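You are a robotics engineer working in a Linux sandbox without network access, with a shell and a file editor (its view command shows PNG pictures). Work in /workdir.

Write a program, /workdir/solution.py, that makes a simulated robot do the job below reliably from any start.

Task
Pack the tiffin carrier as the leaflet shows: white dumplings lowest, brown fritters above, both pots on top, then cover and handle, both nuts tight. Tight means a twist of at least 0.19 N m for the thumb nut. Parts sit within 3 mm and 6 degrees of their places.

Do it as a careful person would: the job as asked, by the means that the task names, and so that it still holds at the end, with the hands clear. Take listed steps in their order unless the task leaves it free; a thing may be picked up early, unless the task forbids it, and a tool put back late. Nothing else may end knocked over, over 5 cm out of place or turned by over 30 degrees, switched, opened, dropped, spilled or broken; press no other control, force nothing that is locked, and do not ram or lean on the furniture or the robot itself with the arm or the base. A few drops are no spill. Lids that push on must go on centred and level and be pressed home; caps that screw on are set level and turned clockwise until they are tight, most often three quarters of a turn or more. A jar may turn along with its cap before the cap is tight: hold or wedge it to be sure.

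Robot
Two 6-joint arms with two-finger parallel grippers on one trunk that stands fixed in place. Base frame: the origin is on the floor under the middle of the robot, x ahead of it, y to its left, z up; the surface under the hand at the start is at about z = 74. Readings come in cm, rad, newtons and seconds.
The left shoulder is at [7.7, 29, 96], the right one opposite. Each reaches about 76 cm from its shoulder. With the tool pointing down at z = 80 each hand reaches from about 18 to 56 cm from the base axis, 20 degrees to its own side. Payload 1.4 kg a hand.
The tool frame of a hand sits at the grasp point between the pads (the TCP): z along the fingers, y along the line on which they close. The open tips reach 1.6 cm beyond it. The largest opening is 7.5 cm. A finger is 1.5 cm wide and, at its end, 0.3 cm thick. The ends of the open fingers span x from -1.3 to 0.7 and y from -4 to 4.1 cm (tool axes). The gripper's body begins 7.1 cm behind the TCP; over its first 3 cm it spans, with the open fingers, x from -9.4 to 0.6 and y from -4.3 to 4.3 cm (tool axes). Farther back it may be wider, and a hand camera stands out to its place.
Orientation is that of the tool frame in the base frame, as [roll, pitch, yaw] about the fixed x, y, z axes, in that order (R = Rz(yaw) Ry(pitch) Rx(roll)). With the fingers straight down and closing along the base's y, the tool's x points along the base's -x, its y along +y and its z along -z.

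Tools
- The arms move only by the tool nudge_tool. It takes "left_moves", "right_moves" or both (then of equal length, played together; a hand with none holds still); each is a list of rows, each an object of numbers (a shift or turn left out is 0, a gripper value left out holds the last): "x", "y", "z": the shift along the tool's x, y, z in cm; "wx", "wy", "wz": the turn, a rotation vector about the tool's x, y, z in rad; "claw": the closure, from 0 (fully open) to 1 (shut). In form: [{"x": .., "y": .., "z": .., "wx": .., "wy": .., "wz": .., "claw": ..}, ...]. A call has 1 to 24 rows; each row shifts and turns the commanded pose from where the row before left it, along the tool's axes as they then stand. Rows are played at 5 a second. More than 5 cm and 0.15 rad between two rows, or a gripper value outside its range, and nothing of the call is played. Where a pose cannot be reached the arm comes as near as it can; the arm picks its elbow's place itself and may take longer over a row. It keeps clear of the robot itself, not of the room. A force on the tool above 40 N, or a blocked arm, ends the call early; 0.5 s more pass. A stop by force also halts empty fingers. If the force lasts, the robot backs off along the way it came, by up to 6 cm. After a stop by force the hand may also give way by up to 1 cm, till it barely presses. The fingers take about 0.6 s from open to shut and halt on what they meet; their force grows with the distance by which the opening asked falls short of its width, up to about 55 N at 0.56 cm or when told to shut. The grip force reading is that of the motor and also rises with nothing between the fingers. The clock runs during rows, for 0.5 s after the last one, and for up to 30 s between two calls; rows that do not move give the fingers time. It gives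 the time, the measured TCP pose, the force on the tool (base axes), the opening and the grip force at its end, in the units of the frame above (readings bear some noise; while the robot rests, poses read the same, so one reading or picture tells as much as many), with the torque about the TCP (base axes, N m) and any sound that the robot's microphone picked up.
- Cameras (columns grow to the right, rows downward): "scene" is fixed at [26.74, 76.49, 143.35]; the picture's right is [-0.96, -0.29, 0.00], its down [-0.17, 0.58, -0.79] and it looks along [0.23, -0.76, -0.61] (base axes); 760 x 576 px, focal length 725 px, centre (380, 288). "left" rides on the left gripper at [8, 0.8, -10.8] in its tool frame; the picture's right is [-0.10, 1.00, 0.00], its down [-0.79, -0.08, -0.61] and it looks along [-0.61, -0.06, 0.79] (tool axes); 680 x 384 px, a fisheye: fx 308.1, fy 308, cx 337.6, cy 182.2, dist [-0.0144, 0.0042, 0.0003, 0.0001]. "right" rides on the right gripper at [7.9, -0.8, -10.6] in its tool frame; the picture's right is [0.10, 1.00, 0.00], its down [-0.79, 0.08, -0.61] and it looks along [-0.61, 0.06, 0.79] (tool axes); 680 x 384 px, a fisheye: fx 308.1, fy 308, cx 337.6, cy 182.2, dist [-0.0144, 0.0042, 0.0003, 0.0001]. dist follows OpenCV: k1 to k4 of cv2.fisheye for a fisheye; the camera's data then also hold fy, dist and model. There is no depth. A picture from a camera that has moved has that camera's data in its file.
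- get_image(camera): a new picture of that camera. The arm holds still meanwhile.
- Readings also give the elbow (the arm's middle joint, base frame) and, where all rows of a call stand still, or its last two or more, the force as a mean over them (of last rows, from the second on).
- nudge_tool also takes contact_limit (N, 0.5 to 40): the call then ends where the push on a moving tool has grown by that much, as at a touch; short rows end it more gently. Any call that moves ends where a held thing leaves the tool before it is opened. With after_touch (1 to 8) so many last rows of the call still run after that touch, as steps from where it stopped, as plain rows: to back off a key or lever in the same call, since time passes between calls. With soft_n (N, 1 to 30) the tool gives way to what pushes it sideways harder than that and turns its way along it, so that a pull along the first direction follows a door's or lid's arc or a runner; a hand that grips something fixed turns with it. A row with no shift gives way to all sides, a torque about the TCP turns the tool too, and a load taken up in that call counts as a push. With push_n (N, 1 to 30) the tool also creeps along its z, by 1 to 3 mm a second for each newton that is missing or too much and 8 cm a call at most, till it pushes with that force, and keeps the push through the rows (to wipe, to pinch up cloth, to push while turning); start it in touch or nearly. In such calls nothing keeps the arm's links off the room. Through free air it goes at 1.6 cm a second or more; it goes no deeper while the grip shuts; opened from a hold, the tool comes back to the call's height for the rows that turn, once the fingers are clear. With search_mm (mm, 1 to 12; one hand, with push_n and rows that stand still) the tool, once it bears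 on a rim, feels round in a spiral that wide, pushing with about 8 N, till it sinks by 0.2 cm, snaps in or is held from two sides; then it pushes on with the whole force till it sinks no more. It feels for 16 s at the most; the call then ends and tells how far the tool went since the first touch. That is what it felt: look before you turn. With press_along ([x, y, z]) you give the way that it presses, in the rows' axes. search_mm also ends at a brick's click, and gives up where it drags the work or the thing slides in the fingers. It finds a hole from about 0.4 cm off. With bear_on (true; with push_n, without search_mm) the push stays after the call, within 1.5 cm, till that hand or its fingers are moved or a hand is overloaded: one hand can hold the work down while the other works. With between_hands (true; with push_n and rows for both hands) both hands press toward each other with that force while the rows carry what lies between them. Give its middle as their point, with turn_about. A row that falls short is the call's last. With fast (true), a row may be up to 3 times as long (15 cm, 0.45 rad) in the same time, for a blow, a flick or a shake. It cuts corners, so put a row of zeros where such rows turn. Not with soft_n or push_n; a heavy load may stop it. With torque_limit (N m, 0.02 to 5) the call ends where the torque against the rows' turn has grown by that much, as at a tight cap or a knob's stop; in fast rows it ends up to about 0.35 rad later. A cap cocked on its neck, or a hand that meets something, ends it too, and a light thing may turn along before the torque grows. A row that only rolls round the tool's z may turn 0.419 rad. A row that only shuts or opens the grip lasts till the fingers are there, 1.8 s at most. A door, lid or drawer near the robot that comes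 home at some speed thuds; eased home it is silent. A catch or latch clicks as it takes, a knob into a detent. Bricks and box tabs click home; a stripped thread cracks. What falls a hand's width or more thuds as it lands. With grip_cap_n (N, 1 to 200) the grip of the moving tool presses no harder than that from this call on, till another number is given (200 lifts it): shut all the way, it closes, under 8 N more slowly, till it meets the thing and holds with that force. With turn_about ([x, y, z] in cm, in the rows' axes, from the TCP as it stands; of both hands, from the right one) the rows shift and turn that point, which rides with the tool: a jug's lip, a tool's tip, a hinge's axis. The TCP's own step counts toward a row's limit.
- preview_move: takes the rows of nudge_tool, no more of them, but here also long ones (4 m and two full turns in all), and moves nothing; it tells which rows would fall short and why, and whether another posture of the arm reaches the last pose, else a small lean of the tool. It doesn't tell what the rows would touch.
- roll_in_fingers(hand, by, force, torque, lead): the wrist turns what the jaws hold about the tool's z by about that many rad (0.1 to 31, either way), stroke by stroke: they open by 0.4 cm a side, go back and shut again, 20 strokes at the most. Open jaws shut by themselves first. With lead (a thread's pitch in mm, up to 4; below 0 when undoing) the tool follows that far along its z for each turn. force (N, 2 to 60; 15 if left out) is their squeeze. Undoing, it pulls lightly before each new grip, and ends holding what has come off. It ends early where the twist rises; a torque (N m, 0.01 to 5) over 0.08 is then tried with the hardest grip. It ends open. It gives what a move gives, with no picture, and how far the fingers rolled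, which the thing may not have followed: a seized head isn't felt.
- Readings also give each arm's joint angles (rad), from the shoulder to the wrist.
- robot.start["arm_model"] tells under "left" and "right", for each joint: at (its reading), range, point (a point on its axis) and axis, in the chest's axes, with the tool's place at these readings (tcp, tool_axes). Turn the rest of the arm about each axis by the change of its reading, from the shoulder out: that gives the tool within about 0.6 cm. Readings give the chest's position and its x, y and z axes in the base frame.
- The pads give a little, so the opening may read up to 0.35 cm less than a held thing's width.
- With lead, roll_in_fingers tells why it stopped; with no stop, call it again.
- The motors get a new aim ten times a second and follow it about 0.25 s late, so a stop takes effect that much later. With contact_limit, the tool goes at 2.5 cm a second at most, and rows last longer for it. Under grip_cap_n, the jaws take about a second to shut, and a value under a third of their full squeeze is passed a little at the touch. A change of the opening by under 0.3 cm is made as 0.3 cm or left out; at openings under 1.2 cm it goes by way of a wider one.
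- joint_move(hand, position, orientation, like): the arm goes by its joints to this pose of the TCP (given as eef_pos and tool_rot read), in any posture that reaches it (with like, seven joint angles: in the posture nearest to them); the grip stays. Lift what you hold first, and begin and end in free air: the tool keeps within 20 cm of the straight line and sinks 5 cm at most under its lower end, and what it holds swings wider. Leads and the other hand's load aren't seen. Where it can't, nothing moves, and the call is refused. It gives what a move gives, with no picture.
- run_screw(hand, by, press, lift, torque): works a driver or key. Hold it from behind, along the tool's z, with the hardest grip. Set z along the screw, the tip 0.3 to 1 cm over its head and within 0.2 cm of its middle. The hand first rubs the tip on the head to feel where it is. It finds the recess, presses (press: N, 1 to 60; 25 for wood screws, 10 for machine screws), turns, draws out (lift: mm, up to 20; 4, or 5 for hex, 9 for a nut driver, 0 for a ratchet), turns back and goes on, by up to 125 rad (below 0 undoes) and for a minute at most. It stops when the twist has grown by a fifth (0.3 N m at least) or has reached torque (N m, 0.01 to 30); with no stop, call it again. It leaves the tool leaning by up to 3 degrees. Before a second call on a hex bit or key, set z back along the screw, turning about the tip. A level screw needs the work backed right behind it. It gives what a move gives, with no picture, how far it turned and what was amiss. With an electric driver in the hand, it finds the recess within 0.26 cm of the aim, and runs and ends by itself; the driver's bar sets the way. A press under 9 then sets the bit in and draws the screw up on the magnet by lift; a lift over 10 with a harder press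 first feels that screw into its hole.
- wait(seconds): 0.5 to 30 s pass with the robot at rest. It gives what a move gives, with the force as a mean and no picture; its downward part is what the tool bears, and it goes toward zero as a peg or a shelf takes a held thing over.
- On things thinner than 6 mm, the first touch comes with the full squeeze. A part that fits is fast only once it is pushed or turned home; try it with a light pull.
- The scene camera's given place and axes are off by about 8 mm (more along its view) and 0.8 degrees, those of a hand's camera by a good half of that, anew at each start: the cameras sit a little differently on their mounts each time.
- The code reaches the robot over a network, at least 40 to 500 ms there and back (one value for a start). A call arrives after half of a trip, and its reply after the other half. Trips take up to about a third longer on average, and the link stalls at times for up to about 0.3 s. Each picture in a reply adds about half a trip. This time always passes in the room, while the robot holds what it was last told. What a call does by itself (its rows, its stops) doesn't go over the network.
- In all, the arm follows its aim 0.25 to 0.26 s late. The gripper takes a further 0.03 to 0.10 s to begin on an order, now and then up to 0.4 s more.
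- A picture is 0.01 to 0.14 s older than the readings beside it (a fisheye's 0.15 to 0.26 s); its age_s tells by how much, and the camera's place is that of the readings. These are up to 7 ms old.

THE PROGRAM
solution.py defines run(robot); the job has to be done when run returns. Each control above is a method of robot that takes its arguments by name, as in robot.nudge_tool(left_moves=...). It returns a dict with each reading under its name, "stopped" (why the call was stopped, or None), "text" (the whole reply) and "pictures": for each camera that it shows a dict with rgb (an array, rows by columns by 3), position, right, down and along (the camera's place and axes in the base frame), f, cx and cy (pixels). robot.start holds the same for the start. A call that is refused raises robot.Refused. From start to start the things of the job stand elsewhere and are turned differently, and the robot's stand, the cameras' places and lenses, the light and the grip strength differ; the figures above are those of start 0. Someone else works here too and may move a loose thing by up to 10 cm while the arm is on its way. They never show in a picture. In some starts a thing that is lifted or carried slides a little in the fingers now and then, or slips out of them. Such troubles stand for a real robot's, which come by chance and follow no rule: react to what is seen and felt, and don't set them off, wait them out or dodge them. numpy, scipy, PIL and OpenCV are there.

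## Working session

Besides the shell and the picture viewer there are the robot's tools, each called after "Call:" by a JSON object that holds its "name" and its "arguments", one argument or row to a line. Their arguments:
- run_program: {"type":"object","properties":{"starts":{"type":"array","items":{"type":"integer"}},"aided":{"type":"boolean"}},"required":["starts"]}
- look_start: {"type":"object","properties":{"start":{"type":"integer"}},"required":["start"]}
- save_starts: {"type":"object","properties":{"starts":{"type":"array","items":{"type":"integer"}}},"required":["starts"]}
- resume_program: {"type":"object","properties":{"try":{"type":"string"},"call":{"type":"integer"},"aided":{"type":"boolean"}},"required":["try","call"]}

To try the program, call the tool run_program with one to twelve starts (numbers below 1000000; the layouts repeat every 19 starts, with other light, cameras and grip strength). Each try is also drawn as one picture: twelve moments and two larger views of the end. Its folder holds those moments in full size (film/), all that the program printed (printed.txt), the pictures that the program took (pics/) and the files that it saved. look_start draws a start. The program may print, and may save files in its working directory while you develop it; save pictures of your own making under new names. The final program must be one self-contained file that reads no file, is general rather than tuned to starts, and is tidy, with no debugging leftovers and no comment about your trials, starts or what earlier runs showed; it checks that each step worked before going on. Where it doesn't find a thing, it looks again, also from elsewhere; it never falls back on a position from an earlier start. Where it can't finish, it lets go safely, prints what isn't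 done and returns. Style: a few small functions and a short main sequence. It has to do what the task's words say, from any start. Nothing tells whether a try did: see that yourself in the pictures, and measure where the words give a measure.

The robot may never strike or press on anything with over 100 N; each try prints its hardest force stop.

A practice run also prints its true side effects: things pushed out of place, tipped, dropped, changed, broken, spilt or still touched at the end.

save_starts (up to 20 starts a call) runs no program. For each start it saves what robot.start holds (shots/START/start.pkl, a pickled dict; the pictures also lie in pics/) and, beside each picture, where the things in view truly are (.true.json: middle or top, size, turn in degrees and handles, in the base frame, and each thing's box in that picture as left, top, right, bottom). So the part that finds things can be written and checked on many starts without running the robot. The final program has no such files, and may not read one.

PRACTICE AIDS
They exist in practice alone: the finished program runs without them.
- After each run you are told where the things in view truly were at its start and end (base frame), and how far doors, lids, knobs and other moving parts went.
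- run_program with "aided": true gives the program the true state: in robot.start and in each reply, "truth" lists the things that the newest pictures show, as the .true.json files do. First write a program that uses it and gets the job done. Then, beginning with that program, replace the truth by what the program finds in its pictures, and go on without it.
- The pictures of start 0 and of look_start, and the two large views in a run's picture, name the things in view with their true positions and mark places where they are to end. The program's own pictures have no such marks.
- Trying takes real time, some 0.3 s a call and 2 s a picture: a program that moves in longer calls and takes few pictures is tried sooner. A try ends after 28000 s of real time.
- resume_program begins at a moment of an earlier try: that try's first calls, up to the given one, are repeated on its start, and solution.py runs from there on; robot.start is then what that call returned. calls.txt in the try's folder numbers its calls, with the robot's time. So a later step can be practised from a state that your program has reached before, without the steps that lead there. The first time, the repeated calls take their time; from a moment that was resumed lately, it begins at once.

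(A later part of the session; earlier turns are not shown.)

```bash
cd /workdir; cat src/g_act.py
```

```text
# ---------------------------------------------------------------- getting about

def travel(scene, arm, T):
    """Takes the hand, and what it holds, to T by a way that keeps clear."""
    load, other = scene.held(arm), scene.other(arm)
    if not scene.held(other) and (other.T[1, 3] - T[1, 3]) * np.sign(other.chain.base[1]) < 18 \
            and norm(other.T[:3, 3] - parking(other)[:3, 3]) > 5:
        park(scene, other)
    limbs = [other.chain.limbs(other.q) + 3.5 * way for way in np.r_[np.eye(3), -np.eye(3)]]
    obstacles = np.concatenate([scene.obstacles(load), apply(other.T, HAND)] + limbs)
    tree = cKDTree(obstacles)
    corners = np.array([[0, 0, 0], [0, 0, -18], [9, 0, -10], [0, 10, 3], [0, -10, 3], [-10, 0, 3]])

    def room(hand):
        near = obstacles[tree.query_ball_point(apply(hand, [0, 0, -8]), 20)]
        cloud = apply(hand @ load.local, load.kind.cloud[::2]) if load else hand[None, :3, 3]
        return min(hand_room(arm, hand, near, arm.width), clearance(scene, hand, arm.width),
                   tree.query(cloud, distance_upper_bound=6)[0].min(), cloud[:, 2].min() - TABLE)

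    def apart(A, B):
        return norm(apply(A, corners) - apply(B, corners)).max()

    def spare(angles, worst):
        """The least room beyond what is needed; near the ends less is needed."""
        least = 9
        for a, b in zip([arm.q] + angles, angles):
            for q in np.linspace(a, b, 3 + int(apart(arm.chain.hand(a), arm.chain.hand(b)) / 1.2))[1:]:
                hand = arm.chain.hand(q + arm.chain.sag(q))
                least = min(least, room(hand) - min([4] + [r - 0.4 + 0.25 * apart(hand, end) for end, r in ends]))
                if least < worst:
                    return least
        return least

    def lifted(hand, rise, back):
        return moved(hand, rise * UP - back * toward(arm.heading(hand[:3, 3])))

    ends, goal, way = [(end, room(end)) for end in (arm.T, T)], arm.motors(T), (-99, [])
    for rise, back in ((0, 0), (4, 0), (4, 5), (8, 0), (8, 6), (13, 4), (13, 12), (4, 14), (18, 8), (18, 16), (24, 14)):
        first, last = lifted(arm.T, rise, back), lifted(T, rise, back)
        for stops in ([first], [last], [first, last], [first, lifted(T, rise / 3, back / 3)],
                      [lifted(arm.T, rise / 3, back / 3), last]) if rise else ([],):
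            angles = [arm.chain.motors(stop) for stop in stops] + [goal] if way[0] < 0 else [None]
            if all(q is not None for q in angles):
                way = max(way, (spare(angles, way[0]), stops), key=lambda w: w[0])
    if way[0] < 0: print('   travel spare',round(way[0],1),len(way[1]),arm.side,arm.T[:3,3],T[:3,3])  #D
    for stop in way[1] + [T]:
        arm.go(stop, 3 if load or way[0] < 0 else 4.5)
    arm.anchor()


def parking(arm):
    return arm.at([24, 1.45 * arm.chain.base[1], 100], 15)


def park(scene, arm):
    travel(scene, arm, parking(arm))


def lower(arm, T, within=0.1):
    """Comes down onto T from straight above."""
    arm.line(moved(T, 1.2 * UP))
    arm.settle(moved(T, 1.2 * UP), 0.15, 2, 0.4)
    arm.line(moved(T, 0.45 * UP), lag=arm.lag)
    arm.settle(moved(T, 0.35 * UP), within, 4, 0.2)
    arm.line(T, lag=arm.lag)
    arm.settle(T, 1.5 * within, 3, 0.1)


def round_about(p, degrees):
    return pose(p, yawed(degrees)) @ pose(-p)


def wiggle(arm, T, about, radius, lag):
    """Circles round T in a widening and closing spiral, and turns a little about a point."""
    arm.line(*[moved(round_about(about, 5 * radius * np.sin(4 * np.pi * s)) @ T, radius * np.sin(np.pi * s) * toward(1000 * s))
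               for s in np.linspace(0, 1, 23)[1:]], lag=lag)


# ---------------------------------------------------------------- looking

# Where a hand stands to look about: x, y toward its own side, z, lean, turn toward its own side, roll.
OVERVIEW = [(27, 8, 100, 0, 0, 0), (27, 32, 100, 0, 0, 0), (42, 32, 100, 12, 0, 0), (50, 44, 101, 22, 0, 0),
            (54, 26, 101, 28, 0, 0), (42, 8, 100, 15, 0, 0)]
LEAFLET_VIEWS = [(50, 10, 98, 30, -10, 0), (52, 0, 98, 45, 0, 0), (55, 5, 98, 60, 25, 0), (50, 5, 98, 40, -30, 0),
                 (50, 10, 99, 30, 0, 90), (55, 0, 99, 55, 0, 60), (55, 0, 99, 55, 0, -60), (50, 10, 99, 30, 0, -90)]


def tour(scene, stations):
    """Pictures from both hands at some stations."""
    views, aside = [], scene.aside
    for arm, side in ((scene.right, -1), (scene.left, 1)):
        park(scene, scene.other(arm))
        arm.open(7.5)
        for k, (x, y, z, lean, turn, roll) in enumerate(stations):
            T = arm.at([x, side * y - 5 + aside, z], lean, side * turn + 2 * aside, roll)
            if arm.chain.motors(moved(T, -2 * toward(arm.heading(T[:3, 3])))) is not None:
                arm.go(T) if k else travel(scene, arm, T)
                views.append(arm.look())
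    return views


def survey(scene):
    """Calibrates both hands' cameras on the leaflet, and finds everything."""
    for arm in scene.arms:
        arm.chain.errors, arm.chain.level = np.zeros(15), np.eye(4)
    scene.things, views = [], tour(scene, OVERVIEW + LEAFLET_VIEWS)
    marks = Landmarks()
    marks.learn(views)
    marks.adjust(views, [50, 30, 20, 10, 5, 3, 2, 1, 1, 0.7, 0.7, 0.7])
    for arm in scene.arms:
        arm.chain.white = marks.paper(arm.chain)
    merit, carrier = max(sightings(views, CARRIER, 5, TABLE), key=lambda found: found[0], default=(0, None))
    if merit < 0.85:
        raise Trouble("the carrier was not found")
    level = pose([*carrier.T[:2, 3], TABLE], yawed(wrap(bearing(carrier.T[:3, 0]) + 90, 180) - 90))
    T = carrier.T @ pose(R=yawed(180 * (level[:3, 0] @ carrier.T[:3, 0] < 0)))
    for arm in scene.arms:
        arm.chain.level = level @ inv(T)
    for view in views:
        view.update()
    carrier.put(level)
    points = apply(scene.left.chain.level, marks.points)
    scene.leaflet = points[cKDTree(points).query(points, 5)[0][:, -1] < 2][::3]
    scene.carrier, scene.things, scene.floor = carrier, [carrier], floor_map(views)
    take_stock(scene, views)


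def gaze(scene, part, unlike=None):
    """A close picture of a thing from the handiest place, or from one unlike another view's."""
    point, obstacles, options = part.middle, scene.obstacles(part), []
    far = obstacles[norm(obstacles - point) > 6] - point
    for arm in scene.arms:
        for heading in arm.heading(point) + np.arange(-60, 61, 15):
            for rise, lean, away in ((65, 3, 19), (55, 13, 19), (45, 23, 19), (35, 33, 19), (45, 32, 22), (35, 42, 25)):
                sight, R = aim(heading, 90 - rise)[:, 2], aim(heading, lean)
                hand = pose(point - (away + part.kind.radius) * sight - R @ arm.chain.camera[:3, 3], R)
                cost = strain(arm, hand) + abs(lean - 13) / 40 + away / 10 + norm(arm.T[:3, 3] - hand[:3, 3]) / 100
                cost += 3 * ((far @ sight < 0) & (norm(np.cross(far, sight)) < 2.5)).any()
                cost += 2 * (unlike is not None and sight @ unit(point - unlike.T[:3, 3]) > 0.85)
                options.append((cost if hand_room(arm, hand, obstacles, 7.5) > 2.5 else np.inf, arm, hand))
    cost, arm, hand = min(options, key=lambda option: option[0])
    if np.isinf(cost):
        raise Trouble(f"the {part.kind.name} cannot be looked at")
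    travel(scene, arm, hand)
    arm.open(7.5)
    return arm.look()


def examine(scene, part, least=0.5):
    """Finds from close by how a loose thing lies."""
    first = gaze(scene, part)
    guess = pose(part.middle - part.kind.height / 2 * UP, yawed(bearing(part.T[:3, 0])))
    T, share = size_up(part.kind, guess, [first, gaze(scene, part, first)])
    print('   examine',part.kind.name,T[:3,3],round(tilt(T)),round(bearing(T[:3,2])),round(share,2))  #D
    if share < least:
        raise Trouble(f"the {part.kind.name} is not where it was")
    part.put(T)


TIER_SPREAD = leeway((0.3, 0.3, 0.2), (0.7, 0.7, 0.5))


def refit(thing, views, spread, least=0.45):
    T, share = search(thing.kind.outline, thing.T, views, spread)
    print('   refit',thing.kind.name,T[:3,3],'by',twist(inv(thing.T)@T)*[1,1,1,57,57,57],round(share,2))  #D
    if share < least:
        raise Trouble(f"the {thing.kind.name} is not where it was expected")
    thing.put(T, thing.holder)


def bare_rods(scene, eye, others):
    """Those stretches of the rods' edges that neither the stack nor some other parts hide."""
    o = rods_outline(eye)
    for part in scene.stack()[1:] + others:
        kind = part.kind
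        lug = 1.3, kind.under - 0.1, kind.under + 0.5
        for x, cylinder in (0, (kind.radius + 0.15, 0, kind.height)), (ROD, lug), (-ROD, lug):
            frame = inv(part.T @ pose([x, 0, 0])) @ scene.carrier.T
            o = o[in_sight(apply(frame, o[:, :3]), apply(frame, eye), *cylinder)]
    return o


def sight_rods(scene, view, spreads, *others):
    """Measures where the rods are, with ever wider spreads in cm and degrees; tells whether they were seen."""
    carrier = scene.carrier
    for k, (shift, turn) in enumerate(spreads):
        T, share = search(lambda eye: bare_rods(scene, eye, list(others)), carrier.T, [view],
                          leeway((shift, shift, 0.01), (0.05, 0.05, turn)), 0.8, 8 + int(30 * shift))
        print('   rods by',twist(inv(carrier.T)@T)*[1,1,1,57,57,57],round(share,2),len(trace(lambda eye: bare_rods(scene, eye, list(others)),T,view,2)[0]),round(bearing(T[:3,0]),1))  #D
        if share > 0.55:
            carrier.put(T)
            return True
    return False


def sight_stack(scene, view, shift, turn):
    """Measures where the carrier stands by its rods and its topmost part; tells whether they were seen."""
    carrier, top = scene.carrier, scene.stack()[-1]
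    T, share = search(lambda eye: np.r_[bare_rods(scene, eye, []), placed(inv(carrier.T) @ top.T, top.kind.outline, eye)],
                      carrier.T, [view], leeway((shift, shift, 0.15), (0.05, 0.05, turn)), 0.7, 8 + int(30 * shift))
    print('   stack by',twist(inv(carrier.T)@T)*[1,1,1,57,57,57],round(share,2),round(bearing(T[:3,0]),1))  #D
    if share > 0.45:
        carrier.put(pose([*T[:2, 3], np.clip(T[2, 3], TABLE - 0.3, TABLE + 0.3)], yawed(bearing(T[:3, 0]))))
    return share > 0.45


def face_carrier(scene, height):
    """A picture from in front of the carrier, looking down on a height over its foot."""
    arm, heading = scene.right, wrap(bearing(scene.carrier.T[:3, 1]), 180)
    travel(scene, arm, pose(scene.carrier.T[:3, 3] + max(height + 8, 19.5) * UP - 5.5 * toward(heading), aim(heading, 30)))
    return arm.look()


# ---------------------------------------------------------------- taking and leaving

def gripped(arm, kind):
    pressing = arm.squeeze > 0.7 or kind.soft and arm.width > kind.width - 0.17
    return pressing and max(kind.width - 0.7, 0.08) < arm.width < kind.width + 0.45


def slips(part, size):
    """The ways in which a held part may have slid and turned between the pads."""
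    hand = inv(part.local)
    x, y, z = hand[:3, :3].T
    axle = (BAR, toward(0)) if part.kind is HANDLE else (0 * UP, UP)
    return np.c_[leeway(0.08, 0.4 if part.kind is HANDLE else 1.2), np.r_[size * x, 0, 0, 0], np.r_[size * z, 0, 0, 0],
                 hinge(apply(hand, [0, 0, 0.8]), y, 12 * size), hinge(*axle, 12 * size * part.kind.lugged)]


def check_hold(arm, part):
    """Finds how a part sits in the hand, and returns the picture. A ball only has to be there."""
    kind, view = part.kind, arm.look()
    if not gripped(arm, kind):
        raise Trouble(f"the {kind.name} is not in the hand")
    if kind.soft:
        return view
    if kind is HANDLE:      # the pads set its bar square
        part.local = pose(R=yawed(-wrap(bearing(part.local[:3, 0]), 180))) @ part.local

    def near(guess, size, tries):
        found = search(kind.outline, guess, [view], slips(part, size), 0.8, tries)
        return by_lugs(kind.outline, found[0], [view], 16) if kind.radius == 7 else found

    T, share = near(part.T, 0.4 if kind.lugged else 0.2, 24)
    for pivot in (0, 10, -10, 20, -20, 30, -30, 40, -40, 0):
        if share < (0.65 if pivot else 0.8):
            other = near(arm.T @ pose(R=rot([0, np.radians(pivot), 0])) @ part.local if pivot else T, 0.4, 8 if pivot else 24)
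            T, share = other if other[1] > share + 0.05 + abs(pivot) / 300 else (T, share)
    print('   hold',kind.name,arm.width,T[:3,3],round(tilt(T),1),'by',twist(inv(part.T)@T)*[1,1,1,57,57,57],round(share,2))  #D
    if share < 0.4:
        raise Trouble(f"the {kind.name} sits oddly in the hand")
    part.put(T, arm)
    return view


def above_ground(scene, hand, opening):
    return moved(hand, max(0.2 - clearance(scene, hand, opening), 0) * UP)


def confirm(scene, part, view):
    """Fits a thing that is about to be taken to a picture; tells whether it was near where it was expected."""
    before = part.middle
    if isinstance(part.holder, Thing):
        refit(part.holder, [view], TIER_SPREAD, 0.35)
    elif part.holder:
        refit(part, [view], leeway(0.5, (4, 4, 3)), 0.4)
    else:
        try:
            refit(part, [view], leeway((0.3, 0.3, 0.15), 0.1 if part.kind.soft else 1.5), 0.5)
        except Trouble:
            examine(scene, part)
            return False
        if part.kind.soft and norm(part.middle - before) < 0.8:     # one picture tells little of a ball's distance
            ray = unit(part.middle - view.T[:3, 3])
            part.put(moved(part.T, ray * (ray @ (before - part.middle))))
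    return bool(part.holder) or norm(part.middle - before) < 1.2


def pick(scene, arm, part, grip):
    """Takes a thing from where it lies or from the other hand; tells whether it lay as expected."""
    kind, giver, opening = part.kind, part.holder, gape(part)
    travel(scene, arm, hover(part.T @ grip))
    arm.open(opening)
    if not confirm(scene, part, arm.look()):
        return False
    lower(arm, above_ground(scene, part.T @ grip, opening))
    arm.cradle(kind.width) if kind.soft else arm.shut(kind.force)
    if not gripped(arm, kind):
        raise Trouble(f"the fingers missed the {kind.name}")
    T = part.T
    part.put(moved(T, -arm.T[:3, 1] * (arm.T[:3, 1] @ (T @ grip - arm.T)[:3, 3])), arm)
    arm.bear(kind.mass, part.local[:3, 3])
    if isinstance(giver, Arm):
        giver.bear(0)
        giver.open(2.4)
        giver.line(moved(giver.T @ pose([0, 0, -3]), 3.5 * UP))
    else:
        arm.line(moved(arm.T, max(4, depth_on_rods(scene, part) + 1.5) * UP))
    check_hold(arm, part)
    return True


def depth_on_rods(scene, part):
    """How far a part's lugs are below the rods' tips, if it is between the rods."""
    x, y, z = apply(inv(scene.carrier.T), part.T[:3, 3])
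    return TIPS - z - part.kind.under if part.kind.lugged and np.hypot(x, y) < 3 else 0


def let_go(part, holder=None):
    arm = part.holder
    part.put(part.T, holder)
    arm.bear(0)
    arm.open(max(part.kind.width + 0.8, 1.4))
    arm.line(moved(arm.T, 4.5 * UP))


def holding(scene, part, T, rises=(0, 4)):
    """The cheapest way to hold a part at T in its present grip: the cost, and the turn about its axis."""
    turns = TURNS[::36 if part.kind.lugged else 1]
    cost = hand_costs(scene, part.holder, part, T, turns @ inv(part.local), part.kind.width + 0.7, rises)
    return cost.min(), turns[cost.argmin()]


def set_down(scene, part, places):
    """Leaves a held part at the best of some places."""
    arm = part.holder
    cost, turn, T = min(((*holding(scene, part, T), T) for T in places), key=lambda o: o[0], default=(np.inf, 0, 0))
    if np.isinf(cost):
        raise Trouble(f"there is no place to leave the {part.kind.name}")
    travel(scene, arm, moved(T @ turn @ inv(part.local), 3.5 * UP))
    check_hold(arm, part)
    lower(arm, above_ground(scene, moved(T @ turn @ inv(part.local), 0.05 * UP), part.kind.width + 0.8), 0.25)
    let_go(part)


def put_away(scene, part):
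    """Leaves a held part upright if its grip allows that, else just as it hangs in the hand."""
    try:
        set_down(scene, part, sum(resting(scene, part), []))
    except Trouble:
        arm, foot = part.holder, np.r_[part.middle[:2], part.cloud[:, 2].min()]
        hands = np.array([pose(spot) @ turn @ moved(arm.T, -foot) for spot in free_spots(scene, part) for turn in TURNS[::3]])
        hands = np.array([above_ground(scene, hand, arm.width + 0.8) for hand in hands]).reshape(-1, 4, 4)
        cost = strain(arm, hands) + 9 * (hand_room(arm, hands, scene.obstacles(part)) < 0.5)
        if np.isinf(cost.min(initial=np.inf)):
            raise
        travel(scene, arm, moved(hands[cost.argmin()], 3.5 * UP))
        lower(arm, hands[cost.argmin()], 0.25)
        let_go(part)


def resting(scene, part):
    """Poses in which a part may be left: upright, then on its side and upside down if it can lie so."""
    kind, spots = part.kind, [pose(spot) for spot in free_spots(scene, part)]
    others = cKDTree(scene.obstacles(part))
    upright = [spot @ turn for spot in spots for turn in TURNS[:36 if kind.lugged else 1:6]]
    yield [T for T in upright if others.query(apply(T, kind.cloud))[0].min() > 1]
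    if 90 in kind.leans:
        on_side = pose(kind.radius * UP, rot([0, np.pi / 2, 0])) @ pose(-0.66 * kind.height * UP)
        yield [spot @ turn @ on_side for spot in spots[:3] for turn in TURNS[::6]]
    if 180 in kind.leans:
        yield [spot @ pose(kind.height * UP, rot([0, np.pi, 0])) for spot in spots[:5]]


def shift(scene, part, gets, puts, limit):
    """Leaves a thing where it can be taken better, if that costs less than a limit. It may take several such moves."""
    kind = part.kind
    for places in resting(scene, part):
        options = []
        for T in places:
            there = {arm: reach_costs(scene, arm, T @ kind.grips, gape(part)) for arm in scene.arms}
            later = min((there[arm] + puts[arm]).min() for arm in scene.arms)
            options += [(alike(kind, there[arm]) + later, arm, T) for arm in scene.arms]
        for cost, arm, T in sorted(options, key=lambda option: (gets[option[1]] + option[0]).min())[:12]:
            cost = cost + gets[arm]
            if cost.min() < limit:
                cost += alike(kind, hand_costs(scene, arm, part, T, kind.grips, gape(part)))
            if cost.min() < limit:
                print('   shift',arm.side,round(cost.min(),1),best(cost),T[:3,3],round(tilt(T)),round(bearing(T[:3,2])))  #D
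                if pick(scene, arm, part, kind.grips[best(cost)]):
                    set_down(scene, part, [T])
                return True
        puts = {arm: reduce(np.minimum, [o[0] for o in options if o[1] is arm], np.inf) for arm in scene.arms}
    return False


def nearest_loose(scene, kind):
    """The handiest loose thing of a kind. If none is known, doubtful sightings get a closer look."""
    for doubt in [t for t in scene.doubts if t.kind is kind][:3]:
        if not scene.on(None, kind) and scene.is_new(doubt):
            scene.doubts.remove(doubt)
            with suppress(Trouble):
                examine(scene, doubt, 0.58)
                scene.things += [doubt] * scene.is_new(doubt)
    if not scene.on(None, kind):
        raise Trouble(f"a {kind.name} was not found")
    return min(scene.on(None, kind), key=lambda t: norm(t.middle - scene.right.chain.base) - 99 * depth_on_rods(scene, t))


def bring(scene, part, place_costs):
    """Gets a thing into a hand, in a grip that suits its place."""
    kind = part.kind
    puts = {arm: alike(kind, place_costs(arm, part)) for arm in scene.arms}
    for _ in range(7):
        if kind is NUT:
            examine(scene, part)
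        gets = {arm: hand_costs(scene, arm, part, part.T, kind.grips, gape(part)) for arm in scene.arms}
        arm = min(scene.arms, key=lambda arm: (gets[arm] + puts[arm]).min())
        cost = gets[arm] + puts[arm]
        meet = meeting(scene, kind, gets[scene.left], puts[scene.right]) if kind in WELLS else [np.inf]
        print('  bring',kind.name,part.T[:3,3],arm.side,round(cost.min(),1),np.array(best(cost)),*[np.round([gets[a].min(),puts[a].min()],1) for a in scene.arms],'meet',round(meet[0],1))  #D
        if meet[0] < cost.min():
            if pick(scene, scene.left, part, meet[1]):
                travel(scene, scene.left, meet[3] @ inv(part.local))
                check_hold(scene.left, part)
                pick(scene, scene.right, part, meet[2])
                park(scene, scene.left)
                return part
        elif cost.min() > 4 and shift(scene, part, gets, puts, cost.min() - 1.5):
            continue
        elif np.isinf(cost.min()):
            raise Trouble(f"the {kind.name} is out of reach")
        elif pick(scene, arm, part, kind.grips[best(cost)]):
            return part
    raise Trouble(f"the {kind.name} could not be taken")
```

```bash
cd /workdir; cat src/h_pack.py src/m_main.py; cat src/z_exp.py; cat tmp/dev.py
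```

```text
# ---------------------------------------------------------------- tiers, cover and handle

ENDS = np.array([(ROD, 0, 0), (-ROD, 0, 0)])


def thread(scene, part, seat):
    """Slides a held part's lugs down the rods, till it sits at a height over the carrier's foot."""
    arm, carrier = part.holder, scene.carrier
    top = TIPS - part.kind.under

    def hand(height):
        options = [carrier.T @ pose(height * UP) @ turn @ inv(part.local) for turn in TURNS[::36]]
        return min(options, key=lambda T: norm(rotvec(T[:3, :3].T @ posture[:3, :3])))

    def height():
        print('   holes',(apply(inv(carrier.T) @ part.T, [[ROD, 0, 0], [-ROD, 0, 0]]) - [0,0,top]).round(2).tolist(),'lag',np.degrees(arm.lag).round(1))  #D
        return apply(inv(carrier.T) @ part.T, ENDS)[:, 2].max()

    def coax(below, lag=0):
        for radius in (0.2, 0.4):
            if height() <= below:
                return True
            wiggle(arm, hand(max(height() - 0.4, seat)), carrier.T[:3, 3], radius, lag + arm.push(1))
        return height() <= below

    for attempt in range(4):
        cost, turn = holding(scene, part, carrier.T @ pose(seat * UP), (0, top + 1 - seat))
        if np.isinf(cost):
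            raise Trouble(f"the {part.kind.name} has turned in the fingers")
        posture = carrier.T @ turn @ inv(part.local)
        if attempt % 2 == 0:
            travel(scene, arm, lookout(scene, part, hand(TIPS + 1.5)))
            if not sight_rods(scene, check_hold(arm, part), [(0.2, 0.4), (0.5, 0.8)], part):
                raise Trouble("the carrier is not where it was expected")
            travel(scene, arm, hand(TIPS + 1.5))
        arm.line(hand(top + 1.3))
        arm.settle(hand(top + 0.9), 0.15, 3, 0.3)
        sight_rods(scene, check_hold(arm, part), [(0.25, 0.5) if attempt % 2 else (0.1, 0.25)], part)
        arm.line(hand(top + 0.5), lag=arm.lag)
        arm.settle(hand(top + 0.3), 0.06, 6, 0.1)
        lag = arm.lag
        height()  #D
        arm.line(hand(top - 0.4), lag=lag + arm.push(0.3), pace=0.2)
        if coax(top - 0.65, lag):
            break
        arm.line(hand(top + 2), hand(TIPS + 1.5))
    else:
        raise Trouble(f"the {part.kind.name} does not go onto the rods")
    for goal in np.linspace(top - 1, seat, int((top - seat) / 3) + 2)[1:]:
        arm.line(hand(goal), lag=arm.push(1), pace=0.8)
        coax(goal + 0.6)
    let_go(part)


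def lookout(scene, part, hand):
    """A pose beside a hand's place from which its camera sees both rods past the part that it holds."""
    arm, carrier, options = part.holder, scene.carrier, []
    ahead, middle = arm.heading(carrier.T[:3, 3]), apply(hand @ part.local, 2 * UP)
    for away, way, yaw, pitch in product((6, 10, 14, 18), range(90, 271, 30), (0, -25, 25), (0, 20)):
        R = yawed(yaw) @ rot(np.radians(pitch) * unit(np.cross(UP, (hand @ arm.chain.camera)[:3, 2])))
        T = pose(middle + away * toward(ahead + way) + pitch / 6 * UP, R) @ moved(hand, -middle)
        camera = inv(carrier.T) @ T @ arm.chain.camera
        o = bare_rods(scene, camera[:3, 3], [Thing(part.kind, T @ part.local)])[:, :3]
        o = o[in_picture(apply(inv(camera), o))]
        shown = min((o[:, 0] > 0).sum(), (o[:, 0] < 0).sum(), 18) + 0.05 * len(o)
        options.append((shown - 6 * strain(arm, T) - away / 3 - abs(yaw) / 12 - pitch / 6, T))
        options[-1]+=((away,way,yaw,pitch,(o[:, 0] > 0).sum(), (o[:, 0] < 0).sum()),)  #D
    print('   lookout',*max(options, key=lambda option: option[0])[2])  #D
    return max(options, key=lambda option: option[0])[1]


def in_picture(p):
    """Whether points, given in a hand camera's axes, lie well inside its picture and clear of the fingers."""
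    angles = np.arccos(unit(p)[..., 2:]) * unit(p[..., :2])
    fingers = abs(angles[..., 0]) < np.minimum(0.2 + 1.2 * angles[..., 1], 0.55)
    return (norm(angles) < 0.98) & (abs(angles[..., 1]) < 0.56) & ~fingers


def seated(scene, kind, seat):
    """Looks for a part of a kind between the rods. If it sits on them at a height, it is noted as packed."""
    view, carrier = face_carrier(scene, seat + kind.under), scene.carrier
    if not sight_rods(scene, view, [(0.3, 0.5), (1.5, 4)], Thing(kind, carrier.T @ pose(seat * UP))):
        raise Trouble("the carrier is not where it was expected")
    place = carrier.T @ pose(seat * UP)
    fits = [search(kind.outline, moved(place, rise * UP), [view], leeway((0.2, 0.2, 0.3), (2, 2, 1)), tries=4)
            for rise in np.arange(0, TIPS - kind.under + 0.7 - seat, 0.8)]
    T, share = max(fits, key=lambda f: f[1] * (f[0][2, 3] > place[2, 3] - 0.35))
    if kind.radius == 7:
        T, share = by_lugs(kind.outline, T, [view], 30)
    print('   seated?',kind.name,twist(inv(place)@T)*[1,1,1,57,57,57],round(share,2))  #D
    if share > 0.55 and T[2, 3] > place[2, 3] - 0.35:
        part = Thing(kind, T)
        if not scene.missing(kind):
            scene.things.remove(min(scene.on(None, kind)[::-1], key=lambda t: norm(t.middle - part.middle) > 8))
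        scene.things.append(part)
        if norm(apply(T, ENDS) - apply(place, ENDS)).max() > 0.6 or tilt(T) > 3 or T[2, 3] > place[2, 3] + 0.3:
            return False
        part.put(place, carrier)
    sight_stack(scene, view, 0.3, 1.5)
    return abs(scene.stack()[-1].T[2, 3] - carrier.T[2, 3] - seat) < 0.1


def stack(scene, kind, seat):
    """Puts a tier, the cover or the handle onto the rods."""
    def place_costs(arm, part):
        """Only grips count in which the camera sees a lug and the rod under it, or the handle's near foot."""
        way, place = TIPS - kind.under + 1 - seat, scene.carrier.T @ pose(seat * UP)
        cost = hand_costs(scene, arm, part, place, kind.grips, kind.width + 1.2, (0, way / 2, way))
        for spare in (0.7, 1.4, 2.1, 3.5):      # some reach is kept in reserve
            cost += 0.7 * np.isinf(strain(arm, moved(place, (way + spare) * UP) @ kind.grips))
        spots = [(6.8, 0, 0.4)] if kind is HANDLE else [(ROD, 0, kind.under + z) for z in (0.5, -2.5)]
        cameras = np.linalg.inv(kind.grips @ arm.chain.camera)
        seen = np.array([[(cameras @ turn @ [*spot, 1])[..., :3] for spot in spots] for turn in TURNS[::36]])
        shown = in_picture(seen) & ((unit(seen)[..., 1] < -0.3) | (kind is not HANDLE))
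        return np.where(shown.all(1).any(0) & (kind.grips[..., 2, 2] < -0.7), cost, np.inf)

    if not seated(scene, kind, seat):
        thread(scene, bring(scene, nearest_loose(scene, kind), place_costs), seat)
        if not seated(scene, kind, seat):
            raise Trouble(f"the {kind.name} does not sit right")


# ---------------------------------------------------------------- dumplings, fritters and pots

DROPS = (0.05, 0.4, 0.8, 1.2)   # how high over its well a thing may be let go, where the fingers lack room


def nest(scene, part, well):
    """Sets a held ball or pot into a well of the topmost tier."""
    arm, kind, tier = part.holder, part.kind, scene.stack()[-1]
    cost, turn, drop = min(((*holding(scene, part, tier.T @ pose(well + drop * UP), (0, 3, 6)), drop) for drop in DROPS),
                           key=lambda option: option[0] + 3 * option[2])
    print('   nest',round(cost,1),drop)  #D
    if np.isinf(cost):
        raise Trouble(f"the {kind.name} cannot be set into its well in this grip")

    def hand(height):
        return pose(apply(tier.T, well + height * UP), scene.carrier.T[:3, :3]) @ turn @ inv(part.local)

    travel(scene, arm, hand(6))
    refit(tier, [check_hold(arm, part)], TIER_SPREAD, 0.35)
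    lower(arm, hand(drop), 0.07)
    print('   lowered',apply(inv(tier.T),part.T[:3,3])-well,np.degrees(arm.lag).round(1))  #D
    if kind is POT and part.T[2, 3] - apply(tier.T, well)[2] > drop + 0.25:
        wiggle(arm, hand(drop), part.middle, 0.25, arm.push(0.5))
    let_go(part, tier)


def look_in(scene, tier, kind):
    """Finds how the things lie in a tier: all of a kind that are not known to lie elsewhere."""
    tier.put(scene.carrier.T @ pose(tier.local[2, 3] * UP), scene.carrier)
    outside = [t for t in scene.on(None, kind) if norm((t.middle - tier.middle)[:2]) > tier.kind.radius]
    wells, views, found = list(WELLS[tier.kind]), [], []
    floor = [np.array([x, y, wells[0][2]]) for x, y in product(np.arange(-5, 5.1, 1), repeat=2) if np.hypot(x, y) < 5.5]
    for places in wells, wells + floor:
        if len(found) < kind.count - len(outside):
            views.append(gaze(scene, tier, *views))
            seen = Thing(tier.kind, tier.T)
            refit(seen, views[-1:], TIER_SPREAD)
            views[-1].T = tier.T @ inv(seen.T) @ views[-1].T
            found = contents(tier, kind, views, places)[:kind.count - len(outside)]
    for thing in found:
        thing.put(thing.T, tier)
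    scene.things = [t for t in scene.things if t.kind is not kind] + outside + found


def misfit(part, well):
    """How far a thing in a tier is from sitting in a well, as a share of what is allowed."""
    return max(norm((part.local[:3, 3] - well)[:2]) / 0.3, tilt(part.local) / 6)


def well_costs(scene, arm, part, well):
    """The cost of each grip for setting a part into a well; better it is steep enough for the camera to see the tier."""
    kind, tier = part.kind, scene.stack()[-1]
    costs = [3 * drop + hand_costs(scene, arm, part, tier.T @ pose(well + drop * UP), kind.grips, kind.width + 0.7, (0, 3, 6))
             for drop in DROPS]
    return np.min(costs, 0) + 4 * (kind.grips[..., 2, 2] > -0.6)


def hardest_first(scene, tier, kind):
    """A tier's wells, sorted by how hard they are to get at when the others are full."""
    full, things = [Thing(kind, tier.T @ pose(well)) for well in WELLS[tier.kind]], scene.things
    scene.things = [t for t in things if t.kind is not kind] + full
    costs = [min(well_costs(scene, arm, part, well).min() for arm in scene.arms) for part, well in zip(full, WELLS[tier.kind])]
    print('   wells',np.array(costs))  #D
    scene.things = things
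    return WELLS[tier.kind][np.argsort(costs)[::-1]]


def fill(scene, kind):
    """Fills the wells of the topmost tier, and sets right what is off their middles if the fingers get at it."""
    def allowed(part, k):
        handy = any(np.isfinite(hand_costs(scene, arm, part, part.T, kind.grips, gape(part))).any() for arm in scene.arms)
        return 0.75 + 0.12 * corrections[k] ** 2 if handy else 2.2

    tier, corrections = scene.stack()[-1], Counter()
    wells = hardest_first(scene, tier, kind)
    for _ in range(5 * len(wells)):
        look_in(scene, tier, kind)
        inside = scene.on(tier, kind)
        done = {k: part for part, k in product(inside, range(len(wells)))
                if misfit(part, wells[k]) < 2.2 and misfit(part, wells[k]) < allowed(part, k)}
        print('  fill',[round(min(misfit(t,w) for w in wells),2) for t in inside],len(done))  #D
        todo = [k for k in range(len(wells)) if k not in done]
        if not todo:
            return
        strays = [(part, k) for part in inside if part not in done.values() for k in todo]
        if strays:
            part, k = min(strays, key=lambda stray: norm(stray[0].local[:3, 3] - wells[stray[1]]))
            corrections[k] += 1
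        else:
            part, k = nearest_loose(scene, kind), todo[0]
        nest(scene, bring(scene, part, lambda arm, part: well_costs(scene, arm, part, wells[k])), wells[k])
    raise Trouble(f"a {kind.name} does not stay in its well")


# ---------------------------------------------------------------- the job

STEPS = [("finding the parts", survey),
         ("the lowest tier", stack, FOUR, 0.8), ("the dumplings", fill, DUMPLING),
         ("the middle tier", stack, FOUR, 5.35), ("the fritters", fill, FRITTER),
         ("the top tier", stack, TWO, 9.9), ("the pots", fill, POT),
         ("the cover", stack, COVER, 14.5), ("the handle", stack, HANDLE, 15.25),
         ("the first nut", place_nut, ROD), ("the second nut", place_nut, -ROD), ("tightening the nuts", fasten)]


def free_hands(scene):
    """Sets down what the hands hold, and lifts them clear."""
    for arm in sorted(scene.arms, key=lambda arm: bool(scene.held(arm))):
        arm.rest()
        part = scene.held(arm)
        if part and gripped(arm, part.kind) and depth_on_rods(scene, part) < 0.8:
            with suppress(Trouble):
                arm.line(moved(arm.T, np.clip(96 - arm.T[2, 3], 0, 2) * UP))
            put_away(scene, part)
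            continue
        if part:
            part.put(part.T)
        arm.bear(0)
        arm.open(min(arm.width + 1.2, 7.5))
        with suppress(Trouble):
            arm.line(moved(arm.T, np.clip(99 - arm.T[2, 3], 0, 4.5) * UP))


def recover(scene, attempt):
    """Frees the hands and looks for everything anew, each time from somewhat different places."""
    free_hands(scene)
    scene.aside = (0, 0, 4, -4)[attempt % 4] if scene.carrier else (0, 5, -5)[attempt % 3]
    if scene.carrier:
        views = tour(scene, OVERVIEW)
        find_carrier(scene, views)
        take_stock(scene, views)


def persist(scene, name, action, *details):
    """Tries a step until it has worked; tells whether it has."""
    for attempt in range(8):
        try:
            if attempt:
                recover(scene, attempt)
            action(scene, *details)
            return True
        except Exception as trouble:
            if not isinstance(trouble, Trouble): traceback.print_exc(file=sys.stdout)  #D
            print(f"Trouble with {name}: {trouble}.")
    return False


def withdraw(scene):
    free_hands(scene)
    for arm in scene.arms:
        park(scene, arm)


def run(robot):
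    scene, steps = Scene(robot), list(STEPS)
    while steps and persist(scene, *steps[0]):
        checkpoint(scene, len(STEPS) - len(steps) + 1)  #D
        steps.pop(0)
    persist(scene, "taking the hands away", withdraw)
    print("Not done: " + ", ".join(step[0] for step in steps) + "." if steps else "The carrier is packed.")


import pickle, sys, os, time, traceback
np.set_printoptions(precision=2,suppress=True,linewidth=200)
RESUME=None; PROBE=None; LAST=99
class Spy:
    def __init__(s,robot,n=0): s.r=robot; s.start=robot.start; s.Refused=robot.Refused; s.n=n; s.cmd={}; s.prev=robot.start; s.tr=open('trace.txt','w'); s.last=[]; s.t=0
    def __getattr__(s,k):
        def f(**kw):
            try: r=getattr(s.r,k)(**kw)
            except s.Refused as e: s.n+=1; print('   REFUSED',s.n,k,str(e)[:200]); raise
            s.n+=1; s.last=r.get('truth') or []; s.t=r.get('t',s.t)
            if k=='nudge_tool':
                for side in ('left','right'):
                    if side+'_moves' in kw:
                        C=s.cmd.get(side); C=read_pose(s.prev if 'left_eef_pos' in s.prev else r,side) if C is None else C
                        for w in kw[side+'_moves']: C=C@step(np.array([w.get(a,0.) for a in('x','y','z','wx','wy','wz')]))
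                        if r.get('stopped'): C=read_pose(r,side)
                        s.cmd[side]=C; P=read_pose(r,side)
                        print(s.n,r['t'],'/'.join(sys._getframe(i).f_code.co_name for i in (2,3,4)),side[0],len(kw[side+'_moves']),P[:3,3],'lag',P[:3,3]-C[:3,3],np.degrees(rotvec(P[:3,:3]@C[:3,:3].T)).round(1),'F',r[side+'_wrist_force'],'M',r[side+'_ft_torque'],'w',r[side+'_gripper_width'],r[side+'_finger_force'],file=s.tr,flush=True)
            if k=='joint_move':
                side=kw['hand']; C=pose(kw['position'],Rotation.from_euler('xyz',kw['orientation']).as_matrix()); s.cmd[side]=C; P=read_pose(r,side)
                print(s.n,r['t'],'anchor',side[0],P[:3,3],'lag',P[:3,3]-C[:3,3],np.degrees(rotvec(P[:3,:3]@C[:3,:3].T)).round(1),file=s.tr,flush=True)
            if 'left_eef_pos' in r: s.prev=r
            for l in r.get('text','').split('\n'):
                if l and not l.startswith(('t:','left_','right_','chest','right joints','left joints')) and k!='get_image': print('   TEXT',s.n,l[:260])
            return r
        return f
_look=Arm.look
def look(A):
    v=_look(A); tag=sys._getframe(1).f_code.co_name; R=A.robot
    with open('views.pkl','ab') as f: pickle.dump(dict(n=R.n,side=A.side,bent=v.bent,opening=v.opening,chain=dict(A.chain.__dict__),tag=tag,truth=R.last,things=[(t.kind.name,t.T) for t in SC[0].things]),f)
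    if tag!='tour': print('snap',R.n,R.t,tag,A.side[0],A.T[:3,3].round(1),A.width,*[f"{t['name'][:4]}{t['name'][-2:]}{t['centre']}y{t['yaw']:.0f}t{t['tilt']}".replace(' ','') for t in R.last if norm(np.array(t['centre'])-A.T[:3,3])<11 and not (tag in('study_rods','turn_nut') and t['name'][:4] in('rice','unni','chut'))])
    return v
Arm.look=look; SC=[]
KINDS={k.name:k for k in (CARRIER,FOUR,TWO,COVER,HANDLE,DUMPLING,FRITTER,POT,NUT)}
def dump(scene):
    T=scene.things; code=lambda h: None if h is None else h.side if isinstance(h,Arm) else T.index(h)
    return dict(things=[(t.kind.name,t.local,code(t.holder)) for t in T],extra=[{k:v for k,v in t.__dict__.items() if k in('gap','start')} for t in T],floor=scene.floor,leaflet=scene.leaflet,
                arms=[dict(side=A.side,aimed=A.aimed,swing=A.swing,q=A.q,width=A.width,chain=dict(A.chain.__dict__)) for A in scene.arms])
def load(D,robot):
    sc=_Scene.__new__(_Scene); arms=[]
    for d in D['arms']:
        A=Arm.__new__(Arm); A.__dict__.update(d); A.chain=Chain.__new__(Chain); A.chain.__dict__.update(d['chain']); A.robot=robot; A.balks=[]; A.alarms=0; arms.append(A)
    sc.arms=sc.left,sc.right=tuple(arms); sc.doubts=[]; sc.floor,sc.leaflet,sc.aside=D["floor"],D["leaflet"],0
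    sc.things=[Thing(KINDS[n],T) for n,T,h in D['things']]
    for t,(n,T,h) in zip(sc.things,D['things']): t.holder=None if h is None else getattr(sc,h) if isinstance(h,str) else sc.things[h]
    for t,e in zip(sc.things,D.get('extra',[{'gap':.6,'start':None}]*99)): t.__dict__.update(e)
    sc.carrier=[t for t in sc.things if t.kind is CARRIER][0]; return sc
def checkpoint(scene,k):
    R=scene.left.robot; R.wait(seconds=.5); k+=DONE[0]
    pickle.dump(dump(scene)|dict(n=R.n,k=k),open(f'ck{k}.pkl','wb')); print(f'==== step {k} done, call {R.n} t {R.t} cpu {time.process_time():.0f} wall {time.time()-T0:.0f}')
    if k==1: print('things',[(t.kind.name[:5],t.T[:3,3].round(1).tolist(),round(tilt(t.T))) for t in scene.things])
_Scene=Scene; _run=run; DONE=[0]; _persist=persist
def persist(scene,name,action,*d):
    def act(*a):
        try: action(*a)
        except Trouble as e: print('   from','/'.join(f.name for f in traceback.extract_tb(e.__traceback__)[1:]),'call',scene.left.robot.n); raise
    return _persist(scene,name,act,*d)
def run(robot):
    global Scene,T0
    so=sys.stdout; sys.stdout=open('out.txt','w',buffering=1); T0=time.time()
    try:
        if RESUME:
            D=pickle.load(open('/workdir/runs/'+RESUME,'rb')); spy=Spy(robot,D['n']); sc=load(D,spy); DONE[0]=D['k']
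            for A in sc.arms: A.take(robot.start); spy.cmd[A.side]=A.chain.fk(A.aimed)
        else: spy=Spy(robot); sc=_Scene(spy)
        STEPS[:]=STEPS[DONE[0]:LAST]+([('probe',PROBE)] if PROBE else [])
        SC.append(sc); Scene=lambda r:sc; _run(spy)
    except Exception: traceback.print_exc(file=sys.stdout)
    sys.stdout.close(); sys.stdout=so
    L=open('out.txt').read().split('\n'); print(sum(l.startswith('Trouble') for l in L),'troubles;',L[-2][:150])
import sys,pickle,json,glob,os,time
for _f in sorted(glob.glob('/workdir/src/[a-y]_*.py')): exec(compile(open(_f).read(),_f,'exec'))
from scipy.optimize import least_squares
np.set_printoptions(precision=2,suppress=True,linewidth=160)
def truth(s):
    T={}
    for c in ['scene','left','right']:
        for t in json.load(open(f'/workdir/shots/{s%19}/pics/000_{c}.true.json'))['things']:
            T[(t['name'],tuple(t['centre']))]=t
    return list(T.values())
def start(s): return pickle.load(open(f'/workdir/shots/{s}/start.pkl','rb'))
def circ(r,n=48,z=0):
    a=np.linspace(0,2*np.pi,n,endpoint=False); return np.c_[r*np.cos(a),r*np.sin(a),np.full(n,z)]
def dots(m,uv,col=(0,255,255),s=1,o=(0,0),r=0):
    for u in np.atleast_2d(uv):
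        if np.isfinite(u).all() and abs(u).max()<5000: cv2.circle(m,(int(round((u[0]-o[0]+.5)*s-.5)),int(round((u[1]-o[1]+.5)*s-.5))),r,col,-1)
def sheet(t,cols,name='tmp/sheet.png'):
    h=max(a.shape[0] for a in t); w=max(a.shape[1] for a in t)
    t=[cv2.copyMakeBorder(a if a.ndim==3 else cv2.cvtColor(a,cv2.COLOR_GRAY2BGR),0,h-a.shape[0],0,w-a.shape[1],0) for a in t]
    while len(t)%cols: t.append(t[0]*0)
    cv2.imwrite('/workdir/'+name,np.vstack([np.hstack(t[i:i+cols]) for i in range(0,len(t),cols)]))
def label(m,s): cv2.putText(m,str(s),(4,16),0,.55,(0,255,255),1); return m
def oldviews(run,s,chains=None):
    log=pickle.load(open(run+'/log.pkl','rb')); st=start(s)
    chains=chains or {k:Chain(st,k) for k in('left','right')}; V=[]; last={}
    for l in log:
        if l['cam']=='scene': continue
        c=chains[l['side']]; q=c.ik(l['T'],l['q']); q=l['q'] if q is None else q
        b=q+c.sag(q); b[0]-=np.clip(q[0]-last.get(l['side'],c.at[0]),-c.PLAY,c.PLAY); last[l['side']]=q[0]
        v=View(l['pic'],c,b,l['width']); v.log=l; V.append(v)
    return chains,V
def retone(v):
    lab = cv2.cvtColor(cv2.GaussianBlur(v.rgb.astype(np.float32) / 255, (0, 0), 0.6), cv2.COLOR_RGB2Lab)
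    v.tones = np.dstack([lab[..., 0], 1.5 * cv2.GaussianBlur(lab[..., 1:], (0, 0), 0.6)])
    if not hasattr(v.chain,'level'): v.chain.level=np.eye(4)
    v.chain.mass,v.chain.centre=0,np.zeros(3)
    v.mask=v.clear(); return v
def ortho(v,T,w,h,res,grid=1.0,g=0.8):
    a,b=np.meshgrid(np.arange(-w/2,w/2,res),np.arange(h/2,-h/2,-res))
    px=v.pixel(apply(T,np.stack([a,b,0*a],-1))).astype(np.float32)
    m=cv2.remap((255*(v.rgb[...,::-1]/255.)**g).astype(np.uint8),px,None,cv2.INTER_CUBIC)
    if grid:
      for x in np.arange(-int(w/2),w/2,grid):
        for y in np.arange(-int(h/2),h/2,grid): cv2.circle(m,(int(round((x+w/2)/res)),int(round((h/2-y)/res))),1 if (x%5 or y%5) else 2,(0,0,255),-1)
    return m
def views(run):
    out=[]; chains={}
    for d in pickle.load(open(run+'/views.pkl','rb')):
        v=View.__new__(View); v.__dict__.update(d)
        if v.side not in chains: c=chains[v.side]=Chain.__new__(Chain); c.__dict__.update(d['chain'])
        v.chain=chains[v.side]; out.append(retone(v))
    return out
def bgr(v,g=0.8): return np.ascontiguousarray((255*(v.rgb[...,::-1]/255.)**g).astype(np.uint8))
SURV=[0,2,3,5,6,8,11,12,13,14,16,18]
def survey_views(s,run='042'):
    st,raw=pickle.load(open(f'/workdir/runs/{run}_start{s}/survey.pkl','rb'))
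    ch={k:Chain(st,k) for k in('left','right')}; V=[]
    for r in raw: v=View(r['pic'],ch[r['side']],r['bent'],r['opening']); v.side=r['side']; v.truth=r['truth']; V.append(v)
    return ch,V
def calibrated(s):
    ch,V=survey_views(s); E,S,P=pickle.load(open(f'/workdir/tmp/cal/{s}.pkl','rb'))
    for k in ch: ch[k].errors=E[k]; ch[k].level=E.get('level',np.eye(4))
    for v,x in zip(V,S): v.slack=x; v.update()
    return ch,V,P
def all_truth(s,V):
    T={(t['name'],tuple(t['centre'])):t for t in truth(s)}
    for v in V:
        for t in v.truth:
            if not any(k[0]==t['name'] and norm(np.array(k[1])-t['centre'])<.5 for k in T): T[(t['name'],tuple(t['centre']))]=t
    return list(T.values())
KINDS={k.name:k for k in (CARRIER,FOUR,TWO,COVER,HANDLE,DUMPLING,FRITTER,POT,NUT)}
_REC={}
def records(run):
    if run not in _REC:
        R=_REC[run]={}; f=open(f'/workdir/runs/{run}/views.pkl','rb')
        while True:
            try: d=pickle.load(f); R[d['n']]=d
            except EOFError: break
    return _REC[run]
def view(run,n):
    d=records(run)[n]; c=Chain.__new__(Chain); c.__dict__.update(d['chain']); P=sorted([f[:-4] for f in glob.glob(f'/workdir/runs/{run}/pics/*.png') if '/000_' not in f],key=lambda f:int(f.split('/')[-1].split('_')[0])); N=sorted(records(run)); p=P[N.index(n)-len(N)]; assert p.endswith(d['side'])
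    pic=json.load(open(p+'.json')); pic['rgb']=np.ascontiguousarray(cv2.imread(p+'.png')[...,::-1])
    v=View(pic,c,d['bent'],d['opening']); v.n,v.tag,v.side,v.truth=n,d['tag'],d['side'],d['truth']; v.things=[Thing(KINDS[k],T) for k,T in d['things']]; return v
def overlay(v,things=None,s=1,near=16):
    m=cv2.resize(bgr(v),None,fx=s,fy=s,interpolation=cv2.INTER_CUBIC)
    for t in (v.things if things is None else things):
        if things is not None or norm(t.T[:2,3]-v.hand[:2,3])<near:
            o=t.kind.outline(apply(inv(t.T),v.T[:3,3])); dots(m,v.pixel(apply(t.T,o[:,:3])),s=s,r=int(s>1))
    return label(np.ascontiguousarray(m[::-1,::-1]),f'{v.n} {v.tag} {v.side}')
def ck(run,k): return pickle.load(open(f'/workdir/runs/{run}/ck{k}.pkl','rb'))
def rebuild(run,n=None,k=1):
    """a scene as it was at a snap (things loose unless set by the caller)"""
    D=ck(run,k); sc=Scene.__new__(Scene); arms=[]
    for d in D['arms']:
        A=Arm.__new__(Arm); A.__dict__.update(d); A.chain=Chain.__new__(Chain); A.chain.__dict__.update(d['chain']); A.balks=[]; arms.append(A)
    sc.arms=sc.left,sc.right=tuple(arms); sc.doubts=[]; sc.floor,sc.leaflet,sc.aside=D['floor'],D['leaflet'],0
    sc.things=[Thing(KINDS[m],T) for m,T,h in D['things']]
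    for t,(m,T,h) in zip(sc.things,D['things']): t.holder=None if h is None else getattr(sc,h) if isinstance(h,str) else sc.things[h]
    if n:
        R=records(run); sc.things=[Thing(KINDS[m],T) for m,T in R[n]['things']]
        for A in arms:
            r=[R[i] for i in sorted(R) if i<=n and R[i]['side']==A.side][-1]; A.chain.__dict__.update(r['chain']); b=r['bent']; A.swing=b[0]; A.q=b-A.chain.sag(b); A.q=b-A.chain.sag(A.q); A.width=r['opening']
    sc.carrier=[t for t in sc.things if t.kind is CARRIER][0]; return sc
```

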